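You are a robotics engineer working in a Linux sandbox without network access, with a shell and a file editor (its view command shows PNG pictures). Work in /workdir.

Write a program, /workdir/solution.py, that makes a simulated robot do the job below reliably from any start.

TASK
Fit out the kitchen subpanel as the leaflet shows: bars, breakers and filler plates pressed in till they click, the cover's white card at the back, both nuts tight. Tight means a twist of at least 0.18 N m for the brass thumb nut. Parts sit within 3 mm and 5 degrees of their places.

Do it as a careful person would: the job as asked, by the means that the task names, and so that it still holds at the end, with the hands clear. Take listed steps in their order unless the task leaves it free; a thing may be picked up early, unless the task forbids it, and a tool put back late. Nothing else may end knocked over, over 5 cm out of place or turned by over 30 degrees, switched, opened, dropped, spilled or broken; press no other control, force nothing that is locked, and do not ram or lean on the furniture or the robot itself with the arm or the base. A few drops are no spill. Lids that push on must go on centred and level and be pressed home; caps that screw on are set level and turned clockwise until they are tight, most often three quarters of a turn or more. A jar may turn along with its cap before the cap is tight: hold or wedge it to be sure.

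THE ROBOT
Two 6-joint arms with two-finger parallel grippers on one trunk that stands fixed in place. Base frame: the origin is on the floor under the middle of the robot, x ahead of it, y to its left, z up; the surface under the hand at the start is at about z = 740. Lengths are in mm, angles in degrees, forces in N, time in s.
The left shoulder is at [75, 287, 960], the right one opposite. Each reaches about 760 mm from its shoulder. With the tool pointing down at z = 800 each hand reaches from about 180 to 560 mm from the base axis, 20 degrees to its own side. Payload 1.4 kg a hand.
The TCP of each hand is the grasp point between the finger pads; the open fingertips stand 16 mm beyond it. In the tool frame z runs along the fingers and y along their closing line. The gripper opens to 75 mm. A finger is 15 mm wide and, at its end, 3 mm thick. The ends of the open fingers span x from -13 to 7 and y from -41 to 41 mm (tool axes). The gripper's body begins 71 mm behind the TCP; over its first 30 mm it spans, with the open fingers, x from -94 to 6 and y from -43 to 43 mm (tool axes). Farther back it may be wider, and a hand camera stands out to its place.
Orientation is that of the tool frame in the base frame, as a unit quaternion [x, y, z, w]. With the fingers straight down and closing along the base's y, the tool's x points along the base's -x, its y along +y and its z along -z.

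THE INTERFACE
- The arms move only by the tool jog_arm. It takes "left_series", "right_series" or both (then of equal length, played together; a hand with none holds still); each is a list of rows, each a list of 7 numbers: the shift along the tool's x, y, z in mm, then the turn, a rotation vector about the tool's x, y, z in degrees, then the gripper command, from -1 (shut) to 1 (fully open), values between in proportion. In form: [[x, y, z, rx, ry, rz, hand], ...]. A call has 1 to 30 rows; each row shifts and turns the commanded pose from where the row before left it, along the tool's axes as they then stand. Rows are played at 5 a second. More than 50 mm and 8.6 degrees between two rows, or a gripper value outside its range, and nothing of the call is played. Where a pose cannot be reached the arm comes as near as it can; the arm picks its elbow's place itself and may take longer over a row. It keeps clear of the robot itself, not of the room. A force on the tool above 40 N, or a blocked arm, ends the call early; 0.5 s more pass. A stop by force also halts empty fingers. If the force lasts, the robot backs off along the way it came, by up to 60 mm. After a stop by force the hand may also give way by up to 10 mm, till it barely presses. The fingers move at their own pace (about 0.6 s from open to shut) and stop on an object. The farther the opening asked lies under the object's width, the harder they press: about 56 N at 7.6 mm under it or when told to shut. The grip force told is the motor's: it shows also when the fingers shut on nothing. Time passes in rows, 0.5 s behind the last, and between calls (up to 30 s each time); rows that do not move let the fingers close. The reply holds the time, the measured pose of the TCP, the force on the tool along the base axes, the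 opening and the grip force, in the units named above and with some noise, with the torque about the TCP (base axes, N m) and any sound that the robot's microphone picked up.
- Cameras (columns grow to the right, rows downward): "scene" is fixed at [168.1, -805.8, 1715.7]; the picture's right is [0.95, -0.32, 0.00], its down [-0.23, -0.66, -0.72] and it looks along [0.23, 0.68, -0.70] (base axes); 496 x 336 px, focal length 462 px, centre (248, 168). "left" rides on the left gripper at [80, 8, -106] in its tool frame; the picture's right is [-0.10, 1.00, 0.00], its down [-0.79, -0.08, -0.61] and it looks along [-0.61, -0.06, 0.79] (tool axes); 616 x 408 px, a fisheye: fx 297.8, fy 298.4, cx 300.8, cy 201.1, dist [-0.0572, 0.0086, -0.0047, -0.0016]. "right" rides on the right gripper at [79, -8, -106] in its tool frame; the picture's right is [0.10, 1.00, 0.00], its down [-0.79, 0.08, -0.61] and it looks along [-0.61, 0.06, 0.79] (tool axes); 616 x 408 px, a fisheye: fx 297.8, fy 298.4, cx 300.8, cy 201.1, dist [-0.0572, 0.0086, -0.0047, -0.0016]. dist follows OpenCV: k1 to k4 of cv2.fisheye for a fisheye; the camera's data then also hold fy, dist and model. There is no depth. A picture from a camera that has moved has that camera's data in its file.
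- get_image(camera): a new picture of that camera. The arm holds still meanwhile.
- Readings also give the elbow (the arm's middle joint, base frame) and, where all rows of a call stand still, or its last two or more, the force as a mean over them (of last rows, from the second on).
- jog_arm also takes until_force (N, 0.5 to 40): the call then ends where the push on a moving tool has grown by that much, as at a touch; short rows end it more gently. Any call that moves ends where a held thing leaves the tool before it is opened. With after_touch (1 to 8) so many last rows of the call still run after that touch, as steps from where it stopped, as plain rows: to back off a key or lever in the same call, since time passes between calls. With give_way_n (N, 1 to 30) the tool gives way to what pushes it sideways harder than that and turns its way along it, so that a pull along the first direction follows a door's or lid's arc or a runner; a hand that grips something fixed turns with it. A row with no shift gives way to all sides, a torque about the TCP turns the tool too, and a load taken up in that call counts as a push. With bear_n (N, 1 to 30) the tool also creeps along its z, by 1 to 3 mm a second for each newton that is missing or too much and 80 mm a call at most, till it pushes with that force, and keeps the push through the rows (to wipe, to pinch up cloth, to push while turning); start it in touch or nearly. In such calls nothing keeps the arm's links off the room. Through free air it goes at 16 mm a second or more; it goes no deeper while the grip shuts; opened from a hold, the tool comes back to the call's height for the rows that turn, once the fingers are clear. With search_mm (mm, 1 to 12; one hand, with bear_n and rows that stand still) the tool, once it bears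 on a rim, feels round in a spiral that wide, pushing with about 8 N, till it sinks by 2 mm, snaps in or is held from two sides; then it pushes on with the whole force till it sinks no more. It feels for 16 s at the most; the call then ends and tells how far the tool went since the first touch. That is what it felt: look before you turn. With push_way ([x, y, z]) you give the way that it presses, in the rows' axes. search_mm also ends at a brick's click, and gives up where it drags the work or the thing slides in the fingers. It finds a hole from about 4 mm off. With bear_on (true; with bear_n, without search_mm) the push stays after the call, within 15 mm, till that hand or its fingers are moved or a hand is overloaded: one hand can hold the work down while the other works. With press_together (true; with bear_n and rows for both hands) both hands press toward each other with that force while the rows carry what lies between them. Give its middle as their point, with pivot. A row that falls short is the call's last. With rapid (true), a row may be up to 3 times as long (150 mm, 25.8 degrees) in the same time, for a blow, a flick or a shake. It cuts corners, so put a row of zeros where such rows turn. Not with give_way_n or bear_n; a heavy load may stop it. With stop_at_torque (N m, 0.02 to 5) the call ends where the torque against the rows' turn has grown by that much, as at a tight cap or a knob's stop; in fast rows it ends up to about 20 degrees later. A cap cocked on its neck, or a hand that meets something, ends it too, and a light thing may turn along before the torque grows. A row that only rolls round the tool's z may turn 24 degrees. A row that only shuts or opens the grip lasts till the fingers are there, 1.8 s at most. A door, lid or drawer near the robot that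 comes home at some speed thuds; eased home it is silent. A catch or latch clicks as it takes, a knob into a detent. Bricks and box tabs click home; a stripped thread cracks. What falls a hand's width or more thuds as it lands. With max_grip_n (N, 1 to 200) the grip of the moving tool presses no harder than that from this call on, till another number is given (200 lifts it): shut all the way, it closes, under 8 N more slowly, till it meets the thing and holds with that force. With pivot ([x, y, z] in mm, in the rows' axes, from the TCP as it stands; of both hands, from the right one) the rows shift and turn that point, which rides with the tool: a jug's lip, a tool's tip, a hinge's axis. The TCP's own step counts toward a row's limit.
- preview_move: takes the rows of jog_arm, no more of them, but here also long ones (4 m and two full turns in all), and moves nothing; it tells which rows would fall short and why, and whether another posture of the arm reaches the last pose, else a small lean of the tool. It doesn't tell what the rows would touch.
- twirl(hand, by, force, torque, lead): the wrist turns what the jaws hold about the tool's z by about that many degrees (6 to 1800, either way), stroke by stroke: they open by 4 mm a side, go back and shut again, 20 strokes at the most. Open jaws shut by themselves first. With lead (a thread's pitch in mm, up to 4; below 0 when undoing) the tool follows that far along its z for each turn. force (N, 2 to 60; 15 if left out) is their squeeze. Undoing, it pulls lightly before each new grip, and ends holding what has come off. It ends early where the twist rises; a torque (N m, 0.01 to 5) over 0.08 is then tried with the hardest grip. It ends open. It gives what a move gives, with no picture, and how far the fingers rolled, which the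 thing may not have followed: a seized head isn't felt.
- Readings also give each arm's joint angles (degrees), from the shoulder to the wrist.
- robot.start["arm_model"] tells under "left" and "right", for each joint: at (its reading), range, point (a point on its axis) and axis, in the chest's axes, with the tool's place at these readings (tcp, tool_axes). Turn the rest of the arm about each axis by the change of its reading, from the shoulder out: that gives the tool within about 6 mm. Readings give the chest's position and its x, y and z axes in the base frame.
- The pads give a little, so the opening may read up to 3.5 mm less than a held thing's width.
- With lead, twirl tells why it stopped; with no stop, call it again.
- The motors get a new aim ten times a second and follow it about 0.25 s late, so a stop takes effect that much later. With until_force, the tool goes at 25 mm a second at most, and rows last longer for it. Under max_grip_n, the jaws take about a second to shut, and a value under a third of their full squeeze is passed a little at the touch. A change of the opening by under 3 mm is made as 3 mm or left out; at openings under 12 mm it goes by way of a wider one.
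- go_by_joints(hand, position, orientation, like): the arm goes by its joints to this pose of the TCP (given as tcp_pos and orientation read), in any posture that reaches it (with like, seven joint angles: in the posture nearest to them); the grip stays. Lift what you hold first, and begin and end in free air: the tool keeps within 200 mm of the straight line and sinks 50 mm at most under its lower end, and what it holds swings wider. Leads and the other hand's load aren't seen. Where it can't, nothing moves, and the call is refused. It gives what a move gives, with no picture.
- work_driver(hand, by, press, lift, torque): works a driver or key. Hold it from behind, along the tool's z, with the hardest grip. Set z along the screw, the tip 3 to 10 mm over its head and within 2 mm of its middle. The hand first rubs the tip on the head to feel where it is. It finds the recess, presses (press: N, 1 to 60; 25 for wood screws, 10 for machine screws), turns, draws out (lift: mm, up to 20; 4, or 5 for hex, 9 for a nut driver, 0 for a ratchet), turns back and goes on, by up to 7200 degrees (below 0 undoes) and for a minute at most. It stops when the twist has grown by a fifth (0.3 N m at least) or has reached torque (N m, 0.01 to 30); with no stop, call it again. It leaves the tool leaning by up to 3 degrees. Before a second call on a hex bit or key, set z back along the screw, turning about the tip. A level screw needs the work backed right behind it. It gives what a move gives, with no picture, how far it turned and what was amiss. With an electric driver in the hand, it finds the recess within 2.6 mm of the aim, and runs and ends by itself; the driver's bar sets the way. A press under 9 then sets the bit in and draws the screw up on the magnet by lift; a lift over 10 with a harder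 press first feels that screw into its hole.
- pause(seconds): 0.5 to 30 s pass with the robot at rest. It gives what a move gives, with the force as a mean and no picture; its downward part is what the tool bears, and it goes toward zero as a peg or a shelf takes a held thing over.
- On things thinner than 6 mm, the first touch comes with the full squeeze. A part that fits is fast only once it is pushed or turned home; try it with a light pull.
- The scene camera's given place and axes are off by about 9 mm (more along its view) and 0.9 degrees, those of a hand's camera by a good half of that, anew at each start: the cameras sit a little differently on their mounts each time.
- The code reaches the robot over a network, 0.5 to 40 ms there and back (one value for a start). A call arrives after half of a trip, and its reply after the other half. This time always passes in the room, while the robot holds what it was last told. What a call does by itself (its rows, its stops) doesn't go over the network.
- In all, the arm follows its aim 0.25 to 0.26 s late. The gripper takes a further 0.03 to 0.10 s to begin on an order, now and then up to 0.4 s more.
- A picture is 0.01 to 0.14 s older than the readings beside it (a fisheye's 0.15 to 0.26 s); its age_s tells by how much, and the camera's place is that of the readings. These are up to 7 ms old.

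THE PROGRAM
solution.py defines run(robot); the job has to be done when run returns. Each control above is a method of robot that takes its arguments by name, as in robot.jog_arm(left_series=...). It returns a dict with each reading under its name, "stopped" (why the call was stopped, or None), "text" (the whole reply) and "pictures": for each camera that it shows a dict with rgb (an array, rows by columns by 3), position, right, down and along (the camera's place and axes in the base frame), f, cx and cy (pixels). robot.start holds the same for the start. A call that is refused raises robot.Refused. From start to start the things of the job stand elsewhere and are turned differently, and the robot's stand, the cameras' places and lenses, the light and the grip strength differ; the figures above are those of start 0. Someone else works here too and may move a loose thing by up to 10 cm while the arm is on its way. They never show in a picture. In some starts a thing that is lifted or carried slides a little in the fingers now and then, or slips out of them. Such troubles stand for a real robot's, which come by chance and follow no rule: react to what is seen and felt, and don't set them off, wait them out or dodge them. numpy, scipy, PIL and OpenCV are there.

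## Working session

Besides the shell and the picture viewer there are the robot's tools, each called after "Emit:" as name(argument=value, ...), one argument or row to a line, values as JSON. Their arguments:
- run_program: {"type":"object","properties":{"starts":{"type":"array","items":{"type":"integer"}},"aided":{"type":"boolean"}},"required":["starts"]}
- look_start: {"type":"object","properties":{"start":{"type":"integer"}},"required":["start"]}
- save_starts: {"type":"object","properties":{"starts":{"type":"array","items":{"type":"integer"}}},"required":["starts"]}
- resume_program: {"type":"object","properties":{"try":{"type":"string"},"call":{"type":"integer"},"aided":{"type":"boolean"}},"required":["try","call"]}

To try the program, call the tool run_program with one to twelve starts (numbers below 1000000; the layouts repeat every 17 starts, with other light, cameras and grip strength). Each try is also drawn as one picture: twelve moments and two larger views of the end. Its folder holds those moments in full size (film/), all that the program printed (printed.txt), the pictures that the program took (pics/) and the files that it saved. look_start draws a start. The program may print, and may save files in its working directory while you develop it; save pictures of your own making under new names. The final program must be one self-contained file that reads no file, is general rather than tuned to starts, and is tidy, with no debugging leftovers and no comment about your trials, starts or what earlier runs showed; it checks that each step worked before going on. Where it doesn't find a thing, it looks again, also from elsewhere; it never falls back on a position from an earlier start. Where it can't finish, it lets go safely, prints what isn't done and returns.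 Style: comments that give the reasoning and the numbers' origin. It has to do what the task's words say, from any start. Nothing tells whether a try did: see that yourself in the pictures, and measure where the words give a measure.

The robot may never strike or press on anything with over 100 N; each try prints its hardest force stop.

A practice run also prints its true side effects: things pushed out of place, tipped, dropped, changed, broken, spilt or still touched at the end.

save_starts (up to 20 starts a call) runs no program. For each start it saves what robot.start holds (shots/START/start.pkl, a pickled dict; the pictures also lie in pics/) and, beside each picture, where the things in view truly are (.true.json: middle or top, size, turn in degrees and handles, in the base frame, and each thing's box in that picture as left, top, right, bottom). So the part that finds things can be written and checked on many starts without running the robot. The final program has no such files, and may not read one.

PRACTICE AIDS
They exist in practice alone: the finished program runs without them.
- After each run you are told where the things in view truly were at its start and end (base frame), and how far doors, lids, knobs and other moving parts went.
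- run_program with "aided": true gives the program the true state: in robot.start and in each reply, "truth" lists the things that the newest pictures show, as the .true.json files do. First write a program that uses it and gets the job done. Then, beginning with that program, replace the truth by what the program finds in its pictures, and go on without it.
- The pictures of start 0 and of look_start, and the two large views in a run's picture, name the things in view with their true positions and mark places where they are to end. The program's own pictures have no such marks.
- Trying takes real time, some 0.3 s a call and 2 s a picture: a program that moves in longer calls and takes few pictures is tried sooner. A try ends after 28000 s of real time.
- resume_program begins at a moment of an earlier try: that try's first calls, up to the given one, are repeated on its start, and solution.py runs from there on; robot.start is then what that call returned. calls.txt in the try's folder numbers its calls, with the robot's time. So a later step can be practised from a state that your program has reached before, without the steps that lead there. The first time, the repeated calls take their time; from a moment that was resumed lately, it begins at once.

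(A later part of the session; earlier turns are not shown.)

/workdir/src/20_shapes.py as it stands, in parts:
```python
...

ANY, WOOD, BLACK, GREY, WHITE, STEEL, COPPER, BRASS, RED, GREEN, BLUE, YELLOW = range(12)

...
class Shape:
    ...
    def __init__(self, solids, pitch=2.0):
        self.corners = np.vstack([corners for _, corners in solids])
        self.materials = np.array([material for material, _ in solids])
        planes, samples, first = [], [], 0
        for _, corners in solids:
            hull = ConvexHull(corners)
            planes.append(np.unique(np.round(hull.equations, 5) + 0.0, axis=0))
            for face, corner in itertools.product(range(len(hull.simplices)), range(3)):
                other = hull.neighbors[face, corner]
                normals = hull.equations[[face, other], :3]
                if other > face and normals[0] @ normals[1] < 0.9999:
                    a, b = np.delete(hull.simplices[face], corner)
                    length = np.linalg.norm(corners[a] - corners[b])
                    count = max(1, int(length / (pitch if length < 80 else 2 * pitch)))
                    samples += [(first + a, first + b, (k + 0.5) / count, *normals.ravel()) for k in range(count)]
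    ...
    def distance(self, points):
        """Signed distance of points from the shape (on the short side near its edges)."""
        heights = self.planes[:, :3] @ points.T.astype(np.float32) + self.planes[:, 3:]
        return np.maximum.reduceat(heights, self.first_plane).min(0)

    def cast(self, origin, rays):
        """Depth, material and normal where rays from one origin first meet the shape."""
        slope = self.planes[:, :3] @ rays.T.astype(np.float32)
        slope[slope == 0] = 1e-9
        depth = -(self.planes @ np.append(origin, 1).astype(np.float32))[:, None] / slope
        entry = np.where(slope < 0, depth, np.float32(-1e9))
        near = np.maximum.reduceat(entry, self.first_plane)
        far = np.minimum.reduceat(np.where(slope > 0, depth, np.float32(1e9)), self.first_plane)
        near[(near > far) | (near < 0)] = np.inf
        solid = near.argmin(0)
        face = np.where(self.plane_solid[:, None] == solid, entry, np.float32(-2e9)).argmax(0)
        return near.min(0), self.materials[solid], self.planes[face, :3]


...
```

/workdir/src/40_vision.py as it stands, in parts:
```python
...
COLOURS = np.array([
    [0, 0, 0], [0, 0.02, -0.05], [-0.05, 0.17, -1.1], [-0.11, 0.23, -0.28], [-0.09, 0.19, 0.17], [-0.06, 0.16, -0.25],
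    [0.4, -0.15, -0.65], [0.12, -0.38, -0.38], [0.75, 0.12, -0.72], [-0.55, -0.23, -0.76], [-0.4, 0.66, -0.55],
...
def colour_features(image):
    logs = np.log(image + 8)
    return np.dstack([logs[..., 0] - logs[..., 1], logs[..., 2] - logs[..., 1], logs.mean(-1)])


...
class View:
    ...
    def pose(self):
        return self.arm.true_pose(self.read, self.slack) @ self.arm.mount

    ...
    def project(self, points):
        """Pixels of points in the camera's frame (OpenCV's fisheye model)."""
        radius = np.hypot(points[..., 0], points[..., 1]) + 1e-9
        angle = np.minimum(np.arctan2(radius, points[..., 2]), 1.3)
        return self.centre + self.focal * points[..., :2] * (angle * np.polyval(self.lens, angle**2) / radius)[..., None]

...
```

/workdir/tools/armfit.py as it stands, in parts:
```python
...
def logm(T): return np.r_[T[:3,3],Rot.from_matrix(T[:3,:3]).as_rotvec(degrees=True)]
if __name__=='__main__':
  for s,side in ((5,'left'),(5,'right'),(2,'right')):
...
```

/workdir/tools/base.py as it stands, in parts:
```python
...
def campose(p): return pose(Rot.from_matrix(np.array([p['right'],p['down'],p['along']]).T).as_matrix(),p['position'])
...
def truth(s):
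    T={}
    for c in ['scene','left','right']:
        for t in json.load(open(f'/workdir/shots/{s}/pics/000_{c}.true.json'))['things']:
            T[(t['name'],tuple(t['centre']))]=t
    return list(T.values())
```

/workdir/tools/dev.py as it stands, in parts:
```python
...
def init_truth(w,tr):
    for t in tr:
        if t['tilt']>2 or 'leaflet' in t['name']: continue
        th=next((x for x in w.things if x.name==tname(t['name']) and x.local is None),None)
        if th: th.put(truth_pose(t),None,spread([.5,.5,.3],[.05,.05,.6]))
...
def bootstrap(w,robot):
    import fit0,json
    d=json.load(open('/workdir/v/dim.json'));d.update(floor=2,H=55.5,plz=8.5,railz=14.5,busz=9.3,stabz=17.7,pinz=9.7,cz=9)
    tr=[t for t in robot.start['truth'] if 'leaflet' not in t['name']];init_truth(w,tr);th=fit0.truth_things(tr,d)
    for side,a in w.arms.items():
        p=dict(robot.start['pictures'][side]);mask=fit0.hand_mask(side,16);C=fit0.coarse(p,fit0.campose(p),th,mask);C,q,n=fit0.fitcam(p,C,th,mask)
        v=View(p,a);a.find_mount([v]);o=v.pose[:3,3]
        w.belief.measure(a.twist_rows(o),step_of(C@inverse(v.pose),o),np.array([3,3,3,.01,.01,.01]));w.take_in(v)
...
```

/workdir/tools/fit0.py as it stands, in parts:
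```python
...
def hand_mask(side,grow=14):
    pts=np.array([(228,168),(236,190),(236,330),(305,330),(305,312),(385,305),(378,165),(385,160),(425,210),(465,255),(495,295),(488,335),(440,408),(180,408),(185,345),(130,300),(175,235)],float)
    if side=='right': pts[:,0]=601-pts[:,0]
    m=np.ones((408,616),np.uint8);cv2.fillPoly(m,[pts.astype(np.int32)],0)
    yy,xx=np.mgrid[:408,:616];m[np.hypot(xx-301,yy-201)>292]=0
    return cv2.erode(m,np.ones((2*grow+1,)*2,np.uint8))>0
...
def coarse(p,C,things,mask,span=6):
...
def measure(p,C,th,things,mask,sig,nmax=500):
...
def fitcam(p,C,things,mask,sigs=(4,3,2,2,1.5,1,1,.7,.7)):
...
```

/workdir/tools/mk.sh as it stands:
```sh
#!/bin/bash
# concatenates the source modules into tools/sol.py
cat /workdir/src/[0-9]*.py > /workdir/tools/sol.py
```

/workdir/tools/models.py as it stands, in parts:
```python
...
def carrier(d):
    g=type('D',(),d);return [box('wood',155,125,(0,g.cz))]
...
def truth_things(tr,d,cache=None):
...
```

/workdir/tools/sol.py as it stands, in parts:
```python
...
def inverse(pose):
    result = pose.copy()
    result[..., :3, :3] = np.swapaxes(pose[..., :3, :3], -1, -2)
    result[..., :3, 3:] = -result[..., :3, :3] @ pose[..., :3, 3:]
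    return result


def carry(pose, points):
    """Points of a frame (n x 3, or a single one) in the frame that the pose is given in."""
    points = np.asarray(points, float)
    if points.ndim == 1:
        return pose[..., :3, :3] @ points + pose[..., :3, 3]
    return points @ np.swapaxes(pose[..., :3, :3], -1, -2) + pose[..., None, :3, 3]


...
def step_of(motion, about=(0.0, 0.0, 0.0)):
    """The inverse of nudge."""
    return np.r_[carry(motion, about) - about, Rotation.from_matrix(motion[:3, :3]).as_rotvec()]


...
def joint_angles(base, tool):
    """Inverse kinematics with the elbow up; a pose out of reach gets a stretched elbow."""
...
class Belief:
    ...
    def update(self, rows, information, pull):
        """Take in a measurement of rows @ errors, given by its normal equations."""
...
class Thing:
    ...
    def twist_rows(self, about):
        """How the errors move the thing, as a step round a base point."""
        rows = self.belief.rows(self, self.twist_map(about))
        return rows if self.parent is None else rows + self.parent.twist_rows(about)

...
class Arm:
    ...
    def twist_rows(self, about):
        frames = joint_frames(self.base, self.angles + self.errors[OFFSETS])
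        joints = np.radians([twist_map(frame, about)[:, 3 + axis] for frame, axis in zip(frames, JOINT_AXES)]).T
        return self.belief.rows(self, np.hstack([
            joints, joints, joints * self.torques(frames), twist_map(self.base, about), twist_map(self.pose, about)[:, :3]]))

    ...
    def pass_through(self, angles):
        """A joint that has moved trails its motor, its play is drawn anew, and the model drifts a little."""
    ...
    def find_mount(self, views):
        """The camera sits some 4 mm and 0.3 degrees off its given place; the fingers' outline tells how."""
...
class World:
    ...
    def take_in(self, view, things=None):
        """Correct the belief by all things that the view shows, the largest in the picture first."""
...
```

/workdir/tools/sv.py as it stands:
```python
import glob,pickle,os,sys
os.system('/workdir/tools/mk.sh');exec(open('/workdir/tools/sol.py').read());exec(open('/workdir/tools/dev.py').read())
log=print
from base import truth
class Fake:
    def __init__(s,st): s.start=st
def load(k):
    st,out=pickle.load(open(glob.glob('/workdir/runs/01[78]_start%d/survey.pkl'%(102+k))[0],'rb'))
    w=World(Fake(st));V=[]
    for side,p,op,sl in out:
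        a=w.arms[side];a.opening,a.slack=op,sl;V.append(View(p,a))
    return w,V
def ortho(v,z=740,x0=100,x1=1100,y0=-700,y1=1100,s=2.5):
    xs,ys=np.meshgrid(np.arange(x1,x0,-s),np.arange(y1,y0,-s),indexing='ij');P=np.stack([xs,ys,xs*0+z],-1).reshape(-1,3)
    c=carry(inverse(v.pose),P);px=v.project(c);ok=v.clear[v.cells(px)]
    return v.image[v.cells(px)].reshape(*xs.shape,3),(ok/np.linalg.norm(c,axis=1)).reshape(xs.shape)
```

Emit:
run_program(
  starts=[107,103],
  aided=true,
)

```text
start 107: the program ran to its end; ended at 92 s after 57 calls; force stops 0; side effects: none; picture: runs/020_start107/film.png
truly, at the start (base frame, mm): subpanel enclosure middle [364.0, 141.0, 775.0], turned -82.0 degrees; subpanel cover middle [406.0, 430.0, 753.0], turned -176.0 degrees; black double breaker middle [295.0, -77.0, 782.0], turned -90.0 degrees; red single breaker middle [405.0, -67.0, 782.0], turned -90.0 degrees; red single breaker middle [295.0, -200.0, 782.0], turned -90.0 degrees; yellow single breaker middle [405.0, -173.0, 782.0], turned -90.0 degrees; blue single breaker middle [295.0, -145.0, 782.0], turned -90.0 degrees; green single breaker middle [405.0, -120.0, 782.0], turned -90.0 degrees; blue single breaker middle [295.0, -255.0, 782.0], turned -90.0 degrees; white neutral bar middle [480.0, -118.0, 761.0], turned -90.0 degrees; green ground bar middle [555.0, -204.0, 755.0], turned -63.0 degrees; white filler plate middle [397.0, -220.0, 756.0], turned -90.0 degrees; white filler plate middle [397.0, -270.0, 756.0], turned -90.0 degrees; brass thumb nut middle [474.0, -241.0, 757.0], turned -116.0 degrees; brass thumb nut middle [540.0, -18.0, 748.0], turned -45.0 degrees; breaker carrier middle [390.0, -165.0, 748.0], turned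 -90.0 degrees
truly, at the end (base frame, mm): subpanel enclosure middle [364.0, 141.0, 775.0], turned -82.0 degrees; subpanel cover middle [406.0, 430.0, 753.0], turned -176.0 degrees; black double breaker middle [295.0, -77.0, 782.0], turned -90.0 degrees; red single breaker middle [405.0, -67.0, 782.0], turned -90.0 degrees; red single breaker middle [295.0, -200.0, 782.0], turned -90.0 degrees; yellow single breaker middle [405.0, -173.0, 782.0], turned -90.0 degrees; blue single breaker middle [295.0, -145.0, 782.0], turned -90.0 degrees; green single breaker middle [405.0, -120.0, 782.0], turned -90.0 degrees; blue single breaker middle [295.0, -255.0, 782.0], turned -90.0 degrees; white neutral bar middle [480.0, -118.0, 761.0], turned -90.0 degrees; green ground bar middle [555.0, -204.0, 755.0], turned -63.0 degrees; white filler plate middle [397.0, -220.0, 756.0], turned -90.0 degrees; white filler plate middle [397.0, -270.0, 756.0], turned -90.0 degrees; brass thumb nut middle [474.0, -241.0, 757.0], turned -116.0 degrees; brass thumb nut middle [540.0, -18.0, 748.0], turned -45.0 degrees; breaker carrier middle [390.0, -165.0, 748.0], turned -90.0 degrees

start 103: the program ran to its end; ended at 116 s after 124 calls; force stops 0; side effects: none; picture: runs/020_start103/film.png
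truly, at the start (base frame, mm): subpanel enclosure middle [355.0, 49.0, 775.0], turned 3.0 degrees; subpanel cover middle [388.0, 440.0, 753.0], turned -18.0 degrees; black double breaker middle [295.0, -127.0, 782.0], turned -90.0 degrees; red single breaker middle [405.0, -117.0, 782.0], turned -90.0 degrees; red single breaker middle [295.0, -250.0, 782.0], turned -90.0 degrees; yellow single breaker middle [405.0, -223.0, 782.0], turned -90.0 degrees; blue single breaker middle [295.0, -195.0, 782.0], turned -90.0 degrees; green single breaker middle [405.0, -170.0, 782.0], turned -90.0 degrees; blue single breaker middle [295.0, -305.0, 782.0], turned -90.0 degrees; white neutral bar middle [480.0, -168.0, 761.0], turned -90.0 degrees; green ground bar middle [553.0, -248.0, 756.0], turned -154.0 degrees; white filler plate middle [397.0, -270.0, 756.0], turned -90.0 degrees; white filler plate middle [397.0, -320.0, 756.0], turned -90.0 degrees; brass thumb nut middle [497.0, -312.0, 757.0], turned -168.0 degrees; brass thumb nut middle [544.0, 5.0, 748.0], turned 57.0 degrees; breaker carrier middle [390.0, -215.0, 748.0], turned -90.0 degrees
truly, at the end (base frame, mm): subpanel enclosure middle [355.0, 49.0, 775.0], turned 3.0 degrees; subpanel cover middle [426.0, 442.0, 753.0], turned -16.0 degrees; black double breaker middle [295.0, -127.0, 782.0], turned -90.0 degrees; red single breaker middle [405.0, -117.0, 782.0], turned -90.0 degrees; red single breaker middle [295.0, -250.0, 782.0], turned -90.0 degrees; yellow single breaker middle [405.0, -223.0, 782.0], turned -90.0 degrees; blue single breaker middle [295.0, -195.0, 782.0], turned -90.0 degrees; green single breaker middle [405.0, -170.0, 782.0], turned -90.0 degrees; blue single breaker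 middle [295.0, -305.0, 782.0], turned -90.0 degrees; white neutral bar middle [480.0, -168.0, 761.0], turned -90.0 degrees; green ground bar middle [553.0, -248.0, 756.0], turned -154.0 degrees; white filler plate middle [397.0, -270.0, 756.0], turned -90.0 degrees; white filler plate middle [397.0, -320.0, 756.0], turned -90.0 degrees; brass thumb nut middle [497.0, -312.0, 757.0], turned -168.0 degrees; brass thumb nut middle [544.0, 5.0, 748.0], turned 57.0 degrees; breaker carrier middle [390.0, -215.0, 748.0], turned -90.0 degrees
```

```bash
cd /workdir; cat runs/020_start10[73]/log.txt | cut -c1-200
```

```text
angle 0 20.5 51.3
   15 [ 0.2  0.7 -0.6  0.4  0.5  0.1] 5 [0.06, 0.09, -0.03] 20.5 0.73 t22.6  
   30 [-1.9  0.4 -7.8  0.2  3.9  0.2] 16 [0.06, 0.4, -0.03] 20.5 0.77 t24.1  
   50 [-1.9  0.5 -8.4  0.3  4.1  0.1] 39 [0.15, 0.4, -0.01] 20.5 0.80 t25.5  
   50 [-1.7  0.3 -8.   0.4  3.9  0.1] 44 [0.15, 0.47, 0.06] 20.5 0.81 t26.6  
   50 [-1.7  0.6 -8.2  0.3  4.   0.1] 42 [0.16, 0.5, -0.03] 20.5 0.80 t27.6  
angle 20 20.1 50.5
   15 [ 0.5  1.3 -0.3  0.   0.3  0.4] 3 [0.1, 0.08, -0.02] 20.1 0.80 t42.3  
   30 [-0.9  3.8 -7.3  0.7  3.6  1.5] 18 [0.11, 0.4, 0.02] 20.1 0.80 t43.7  
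   50 [-1.   3.4 -7.3  0.8  3.7  1.4] 38 [0.14, 0.45, 0.0] 20.1 0.80 t45.2  
   50 [-1.   3.9 -7.7  0.8  3.8  1.6] 42 [0.15, 0.48, -0.01] 20.1 0.80 t46.3  
   50 [-0.8  3.7 -7.   0.8  3.7  1.6] 43 [0.12, 0.5, -0.01] 20.1 0.80 t47.3  
angle 40 20.1 51.4
   15 [ 0.3 -2.6 -0.1 -0.4  0.4 -0.7] 4 [0.14, 0.12, -0.03] 20.1 0.77 t62.9  
   30 [-0.1 -2.6 -0.2 -0.7  0.7 -0.6] 28 [0.04, 0.07, -0.02] 22.0 0.78 t64.4  
   50 [-0.9 -0.3 -0.7 10.8  4.5 -2.7] 36 [0.04, -0.01, 0.0] 0.0 0.39 t65.0 stopped in row 1 (left hand): the held thing left the tool; the commanded pose is now the measured one 
   50 [-2.4 -0.9 -1.2 14.8  6.9 -3.9] 46 [0.02, -0.03, -0.01] 0.0 0.34 t66.2  
   50 [-3.3 -1.9 -1.5 15.6  7.7 -4.5] 48 [0.03, -0.02, -0.02] 0.0 0.34 t67.3  
angle 65 20.5 50.6
   15 [-0.7  0.8 -3.8 -0.1  1.8  0.9] 4 [0.16, -0.03, -0.07] 20.5 0.67 t82.8  
   30 [ -2.4  -0.1 -10.6  -0.8   5.2   0.7] 17 [0.14, 0.01, -0.06] 20.5 0.70 t84.2  
   50 [ -3.9  -1.  -15.5  -1.6   7.6   0.6] 28 [0.12, 0.17, -0.02] 20.5 0.72 t85.7  
   50 [ -5.1  -1.4 -19.2  -2.5   9.3   0.4] 30 [0.16, 0.25, 0.01] 20.5 0.73 t86.8  
   50 [ -5.8  -1.6 -20.5  -2.9  10.1   0.5] 30 [0.18, 0.17, -0.04] 20.5 0.73 t87.9  
angle 90 20.5 51.0
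   15 [-1.  -0.4 -3.3  0.2  1.9  0.2] 6 [0.08, -0.02, -0.1] 20.5 0.66 t102.6  
   30 [-2.2 -0.3 -8.1  0.3  4.2  0.3] 16 [0.15, 0.04, -0.09] 20.5 0.67 t104.1  
   50 [ -3.2  -0.  -11.8   0.1   6.1   0.4] 30 [0.1, 0.4, 0.01] 20.5 0.74 t105.6  
   50 [ -3.5  -0.1 -14.1   0.2   7.1   0.3] 37 [0.14, 0.43, 0.03] 20.5 0.75 t106.7  
   50 [ -4.    0.2 -14.8   0.2   7.4   0.3] 35 [0.11, 0.46, 0.01] 20.5 0.74 t107.7  
0 45 model lowest 3.9 [ 6.  -2.8 15.3] up [-71.5   0.2 -69.9] tcp h 18.9 [-5.4 -4.   6.1] [-0.07, 0.03, 0.02] t23.1  
0 52 model lowest -8.8 [100. -26. -90.] up [-80.3   0.1 -59.6] tcp h 17.9 [-2.9 -2.5  3.2] [-0.04, 0.06, 0.01] t32.1  
0 60 model lowest -13.2 [100.  26. -90.] up [-86.6  -0.1 -50. ] tcp h 28.5 [-4.1 -2.3  5.6] [-0.48, 0.7, -0.01] t41.1  
0 72 model lowest -7.4 [100. -26. -90.] up [-95.5   0.1 -29.5] tcp h 61.6 [-2.9 -2.5  6.3] [-0.61, 0.9, 0.03] t50.1  
45 62 model lowest -17.3 [100.  26. -90.] up [-62.6 -63.6 -45.1] tcp h 21.2 [-1.4 -1.6  3.8] [-0.34, 0.35, -0.15] t60.0  
45 75 model lowest -11.0 [100.  26. -90.] up [-68.1 -69.3 -23.5] tcp h 54.0 [-2.8 -1.5  3.9] [-0.28, 0.33, -0.16] t69.0  
-45 70 model lowest -25.5 [100. -26. -90.] up [-66.4  66.9 -33.4] tcp h 28.2 [-0.4 -1.4  2.7] [-0.11, 0.17, -0.03] t80.0  
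-90 72 model lowest 0.1 [  6. -43. -71.] up [ -0.8  96.9 -24.6] tcp h 24.4 [-1.2 -1.3  3.1] [-0.31, 0.08, -0.12] t89.8  
```

```bash
cd /workdir
python - <<'E'
import re
p='/workdir/src/20_shapes.py';s=open(p).read()
s=s.replace("ANY, WOOD, BLACK, GREY, WHITE, STEEL, COPPER, BRASS, RED, GREEN, BLUE, YELLOW = range(12)","ANY, WOOD, PLY, BLACK, GREY, WHITE, STEEL, COPPER, BRASS, RED, GREEN, BLUE, YELLOW = range(13)")
s=s.replace("        planes, samples, first = [], [], 0\n","        planes, samples, first, self.faces = [], [], 0, []\n").replace("        for _, corners in solids:\n            hull = ConvexHull(corners)\n","        for material, corners in solids:\n            hull = ConvexHull(corners)\n            self.faces += [(material, corners[three], plane[:3]) for three, plane in zip(hull.simplices, hull.equations)]\n")
s=s.replace('''    def cast(self, origin, rays):
        """Depth, mat''','''    def dots(self, pitch):
        """Points strewn over the outside, about that far apart, with their normals and materials."""
        random, dots = np.random.default_rng(0), []
        for material, (a, b, c), normal in self.faces:
            count = int(np.linalg.norm(np.cross(b - a, c - a)) / 2 / pitch**2 + random.random())
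            dots += [(*point, *normal, material) for point in random.dirichlet((1, 1, 1), count) @ (a, b, c)]
        dots = np.array(dots)
        dots = dots[self.distance(dots[:, :3] + 0.02 * dots[:, 3:6]) > 0]
        return dots[:, :3], dots[:, 3:6], dots[:, 6].astype(int)

    def cast(self, origin, rays):
        """Depth, mat''')
open(p,'w').write(s)
p='/workdir/src/40_vision.py';s=open(p).read()
s=s.replace("[0, 0, 0], [0, 0.02, -0.05], [-0.05","[0, 0, 0], [0, 0.02, -0.05], [-0.03, 0.07, 0.12], [-0.05")
open(p,'w').write(s)
E
cd tools; cat > t9.py <<'E'
exec(open('sv.py').read())
import fit0,json
def cal(k):
    w,V=load(k);d=json.load(open('/workdir/v/dim.json'));d.update(floor=2,H=55.5,plz=8.5,railz=14.5,busz=9.3,stabz=17.7,pinz=9.7,cz=9)
    tr=[t for t in truth(k)];init_truth(w,tr);th=fit0.truth_things(tr,d)
    st,out=pickle.load(open(glob.glob('/workdir/runs/01[78]_start%d/survey.pkl'%(102+k))[0],'rb'))
    for side,a in w.arms.items(): a.find_mount([v for v in V if v.arm is a][:3])
    for (side,p,op,sl),v in zip(out,V):
        a=v.arm;a.read=v.read;a.pass_through(joint_angles(a.base,v.read));a.slack=sl
        if v in V[:2]:
            mask=fit0.hand_mask(side,16);C=fit0.coarse(p,fit0.campose(p),th,mask);C,q,n=fit0.fitcam(p,C,th,mask);o=v.pose[:3,3]
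            w.belief.measure(a.twist_rows(o),step_of(C@inverse(v.pose),o),np.array([3,3,3,.01,.01,.01]))
        w.take_in(v);v.P=v.pose
    return w,V
def top(v,T,z,xs,ys):
    a,b=np.meshgrid(xs,ys,indexing='ij');P=carry(T,np.stack([a,b,a*0+z],-1).reshape(-1,3));px=v.project(carry(inverse(v.P),P)).reshape(*a.shape,2).astype(np.float32)
    return cv2.remap(v.image,px,None,cv2.INTER_CUBIC)
if __name__=='__main__':
    w,V=cal(14);ims=[]
    for i in (3,5,9,8):
        im=np.ascontiguousarray(np.clip(top(V[i],w.carrier.pose,17,np.arange(170,-170,-.5),np.arange(170,-170,-.5)),0,255)[...,::-1].astype(np.uint8))
        for x in range(-150,151,50):
            im[(170-x)*2,::8]=(0,0,255);im[::8,(170-x)*2]=(0,0,255);cv2.putText(im,str(x),(0,(170-x)*2),0,.4,(0,0,255));cv2.putText(im,str(x),((170-x)*2,10),0,.4,(0,0,255))
        ims.append(im)
    cv2.imwrite('../v/a.png',np.vstack([np.hstack(ims[:2]),np.hstack(ims[2:])]))
    for k in (0,1,3,8,10,14):
        w,V=cal(k)
        for side,a in w.arms.items():
            F=[[],[]]
            for v in V:
                if v.arm is not a: continue
                for j,(xs,ys,z) in enumerate([(np.arange(-145,145,4.),np.arange(-115,115,4.),9),(np.arange(-145,145,4.),np.arange(-240,-150,4.),0)]):
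                    f=colour_features(top(v,w.carrier.pose,z,xs,ys).clip(0)).reshape(-1,3)-a.bench_colour;F[j].append(f[(np.abs(f)<(.12,.2,.6)).all(1)])
            print(k,side,*[(np.percentile(np.vstack(f),[25,50,75],0).T*100).round().astype(int).tolist() for f in F])
E
python t9.py
```

```text
0 left [[-5, -4, -3], [4, 6, 8], [-14, 7, 18]] [[0, 0, 0], [-2, -1, 0], [4, 11, 16]]
0 right [[-5, -4, -3], [4, 6, 8], [-11, 7, 20]] [[0, 0, 2], [-3, -2, -1], [-13, 5, 11]]
1 left [[-6, -4, -3], [3, 5, 7], [-25, 0, 14]] [[-2, 0, 1], [-1, -1, 0], [2, 8, 12]]
1 right [[-6, -4, -3], [4, 6, 8], [-18, 3, 15]] [[-1, 0, 1], [-2, -1, 0], [-4, 7, 12]]
3 left [[-7, -4, -2], [2, 4, 7], [-29, -6, 15]] [[-2, 0, 1], [-2, -1, -1], [4, 9, 12]]
3 right [[-6, -4, -3], [4, 6, 8], [-13, 7, 18]] [[-1, 0, 2], [-4, -2, -1], [-26, 0, 12]]
8 left [[-4, -3, -2], [4, 5, 7], [-25, 3, 19]] [[0, 1, 1], [-2, -1, -1], [-2, 5, 12]]
8 right [[-5, -4, -3], [3, 5, 7], [-12, 10, 23]] [[0, 0, 1], [-2, -1, 0], [2, 9, 14]]
10 left [[-5, -4, -3], [4, 6, 7], [-9, 8, 17]] [[0, 1, 1], [-2, -1, -1], [0, 3, 7]]
10 right [[-6, -4, -3], [4, 5, 7], [-9, 12, 25]] [[0, 0, 1], [-2, -1, 0], [-6, 9, 17]]
14 left [[-8, -5, -4], [5, 6, 8], [-2, 12, 19]] [[-3, -1, 0], [-1, 0, 0], [5, 9, 13]]
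14 right [[-7, -5, -3], [4, 5, 7], [-13, 8, 16]] [[-2, 0, 1], [-2, -1, 0], [-4, 3, 10]]
```

View /workdir/v/a.png

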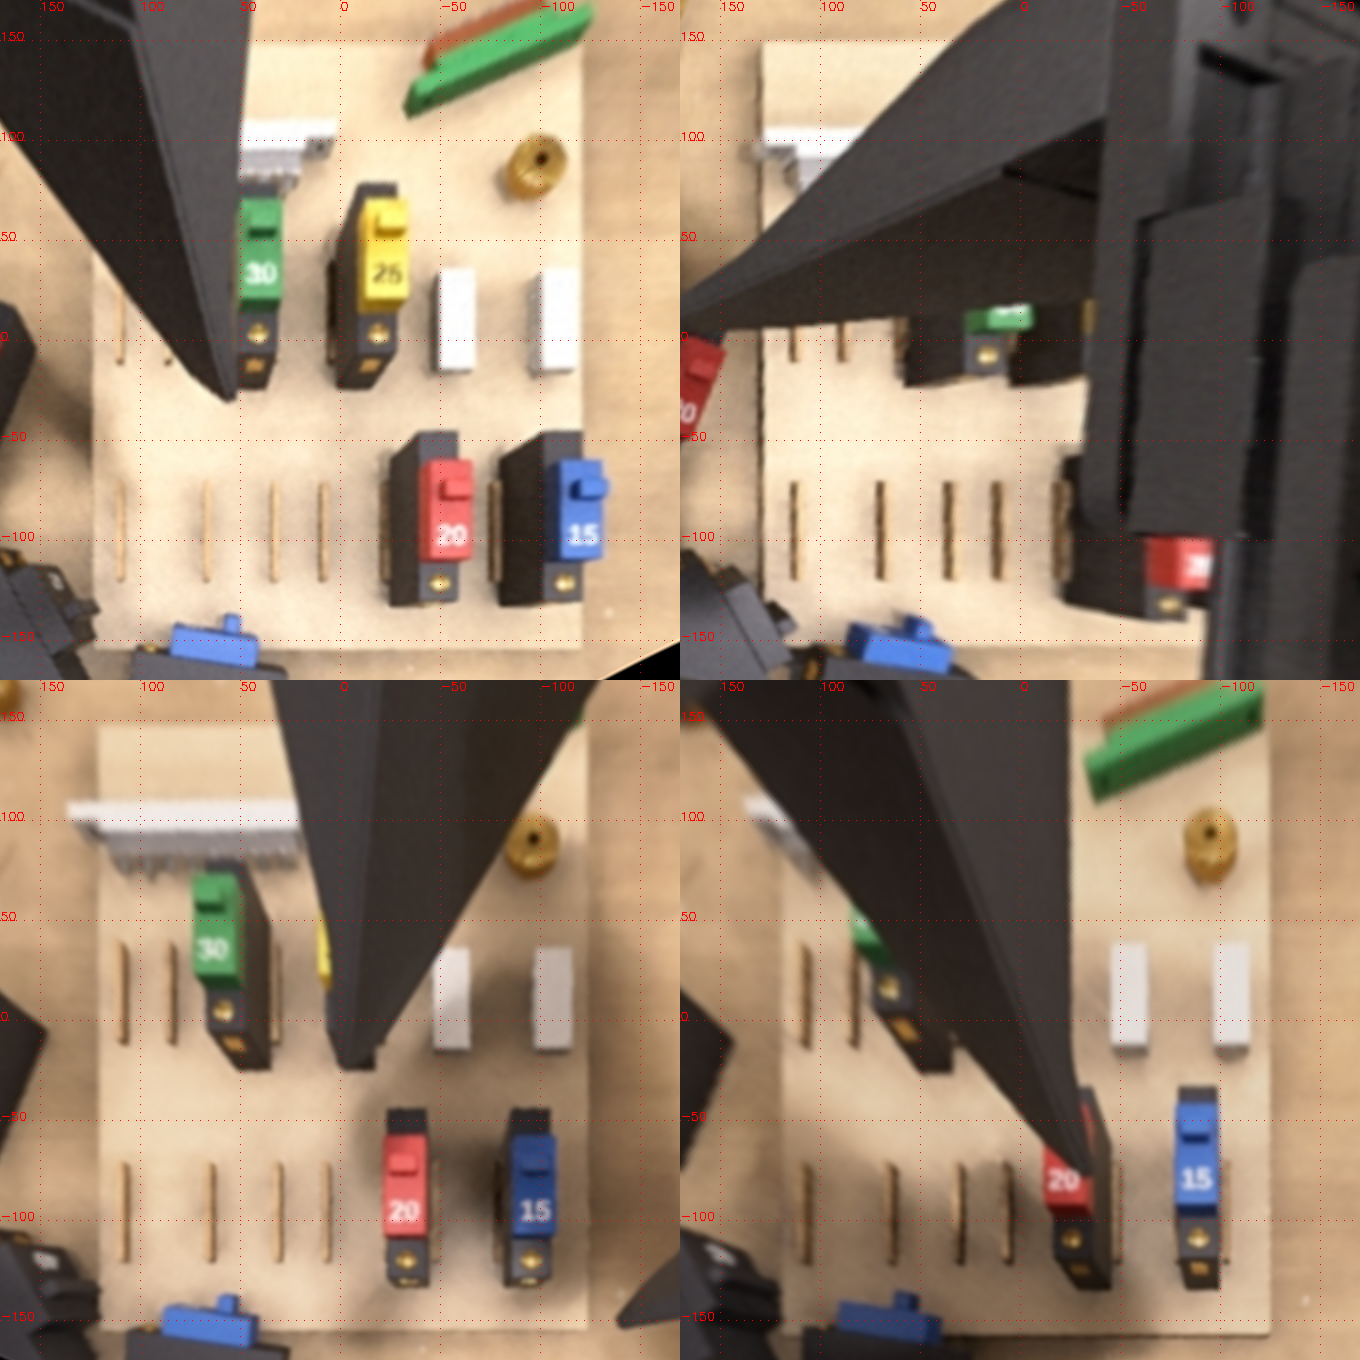

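```bash
cd /workdir; ls; wc -l src/*.py tools/*.py
```

```text
pics
runs
shots
solution.py
src
start0
tools
v
   134 src/10_geometry.py
   108 src/20_shapes.py
    99 src/30_models.py
   214 src/40_vision.py
   101 src/50_belief.py
   166 src/60_arm.py
    48 src/70_world.py
    40 tools/armfit.py
    34 tools/armfit2.py
    48 tools/ba.py
    66 tools/base.py
    15 tools/col0.py
    25 tools/col1.py
    26 tools/col2.py
    26 tools/crops.py
    81 tools/dev.py
    23 tools/dev0.py
   101 tools/eng.py
    61 tools/finger.py
    49 tools/fit0.py
    22 tools/kin0.py
     7 tools/leaf.py
    56 tools/models.py
    12 tools/mont.py
    23 tools/rect.py
   870 tools/sol.py
    16 tools/sv.py
    18 tools/t1.py
     8 tools/t2.py
    15 tools/t3.py
     4 tools/t4.py
    19 tools/t5.py
    17 tools/t6.py
    11 tools/t7.py
    15 tools/t8.py
    34 tools/t9.py
    40 tools/x1.py
    41 tools/x2.py
    31 tools/x3.py
    43 tools/x4.py
    18 tools/x5.py
    12 tools/x6.py
    22 tools/x7.py
  2819 total
```

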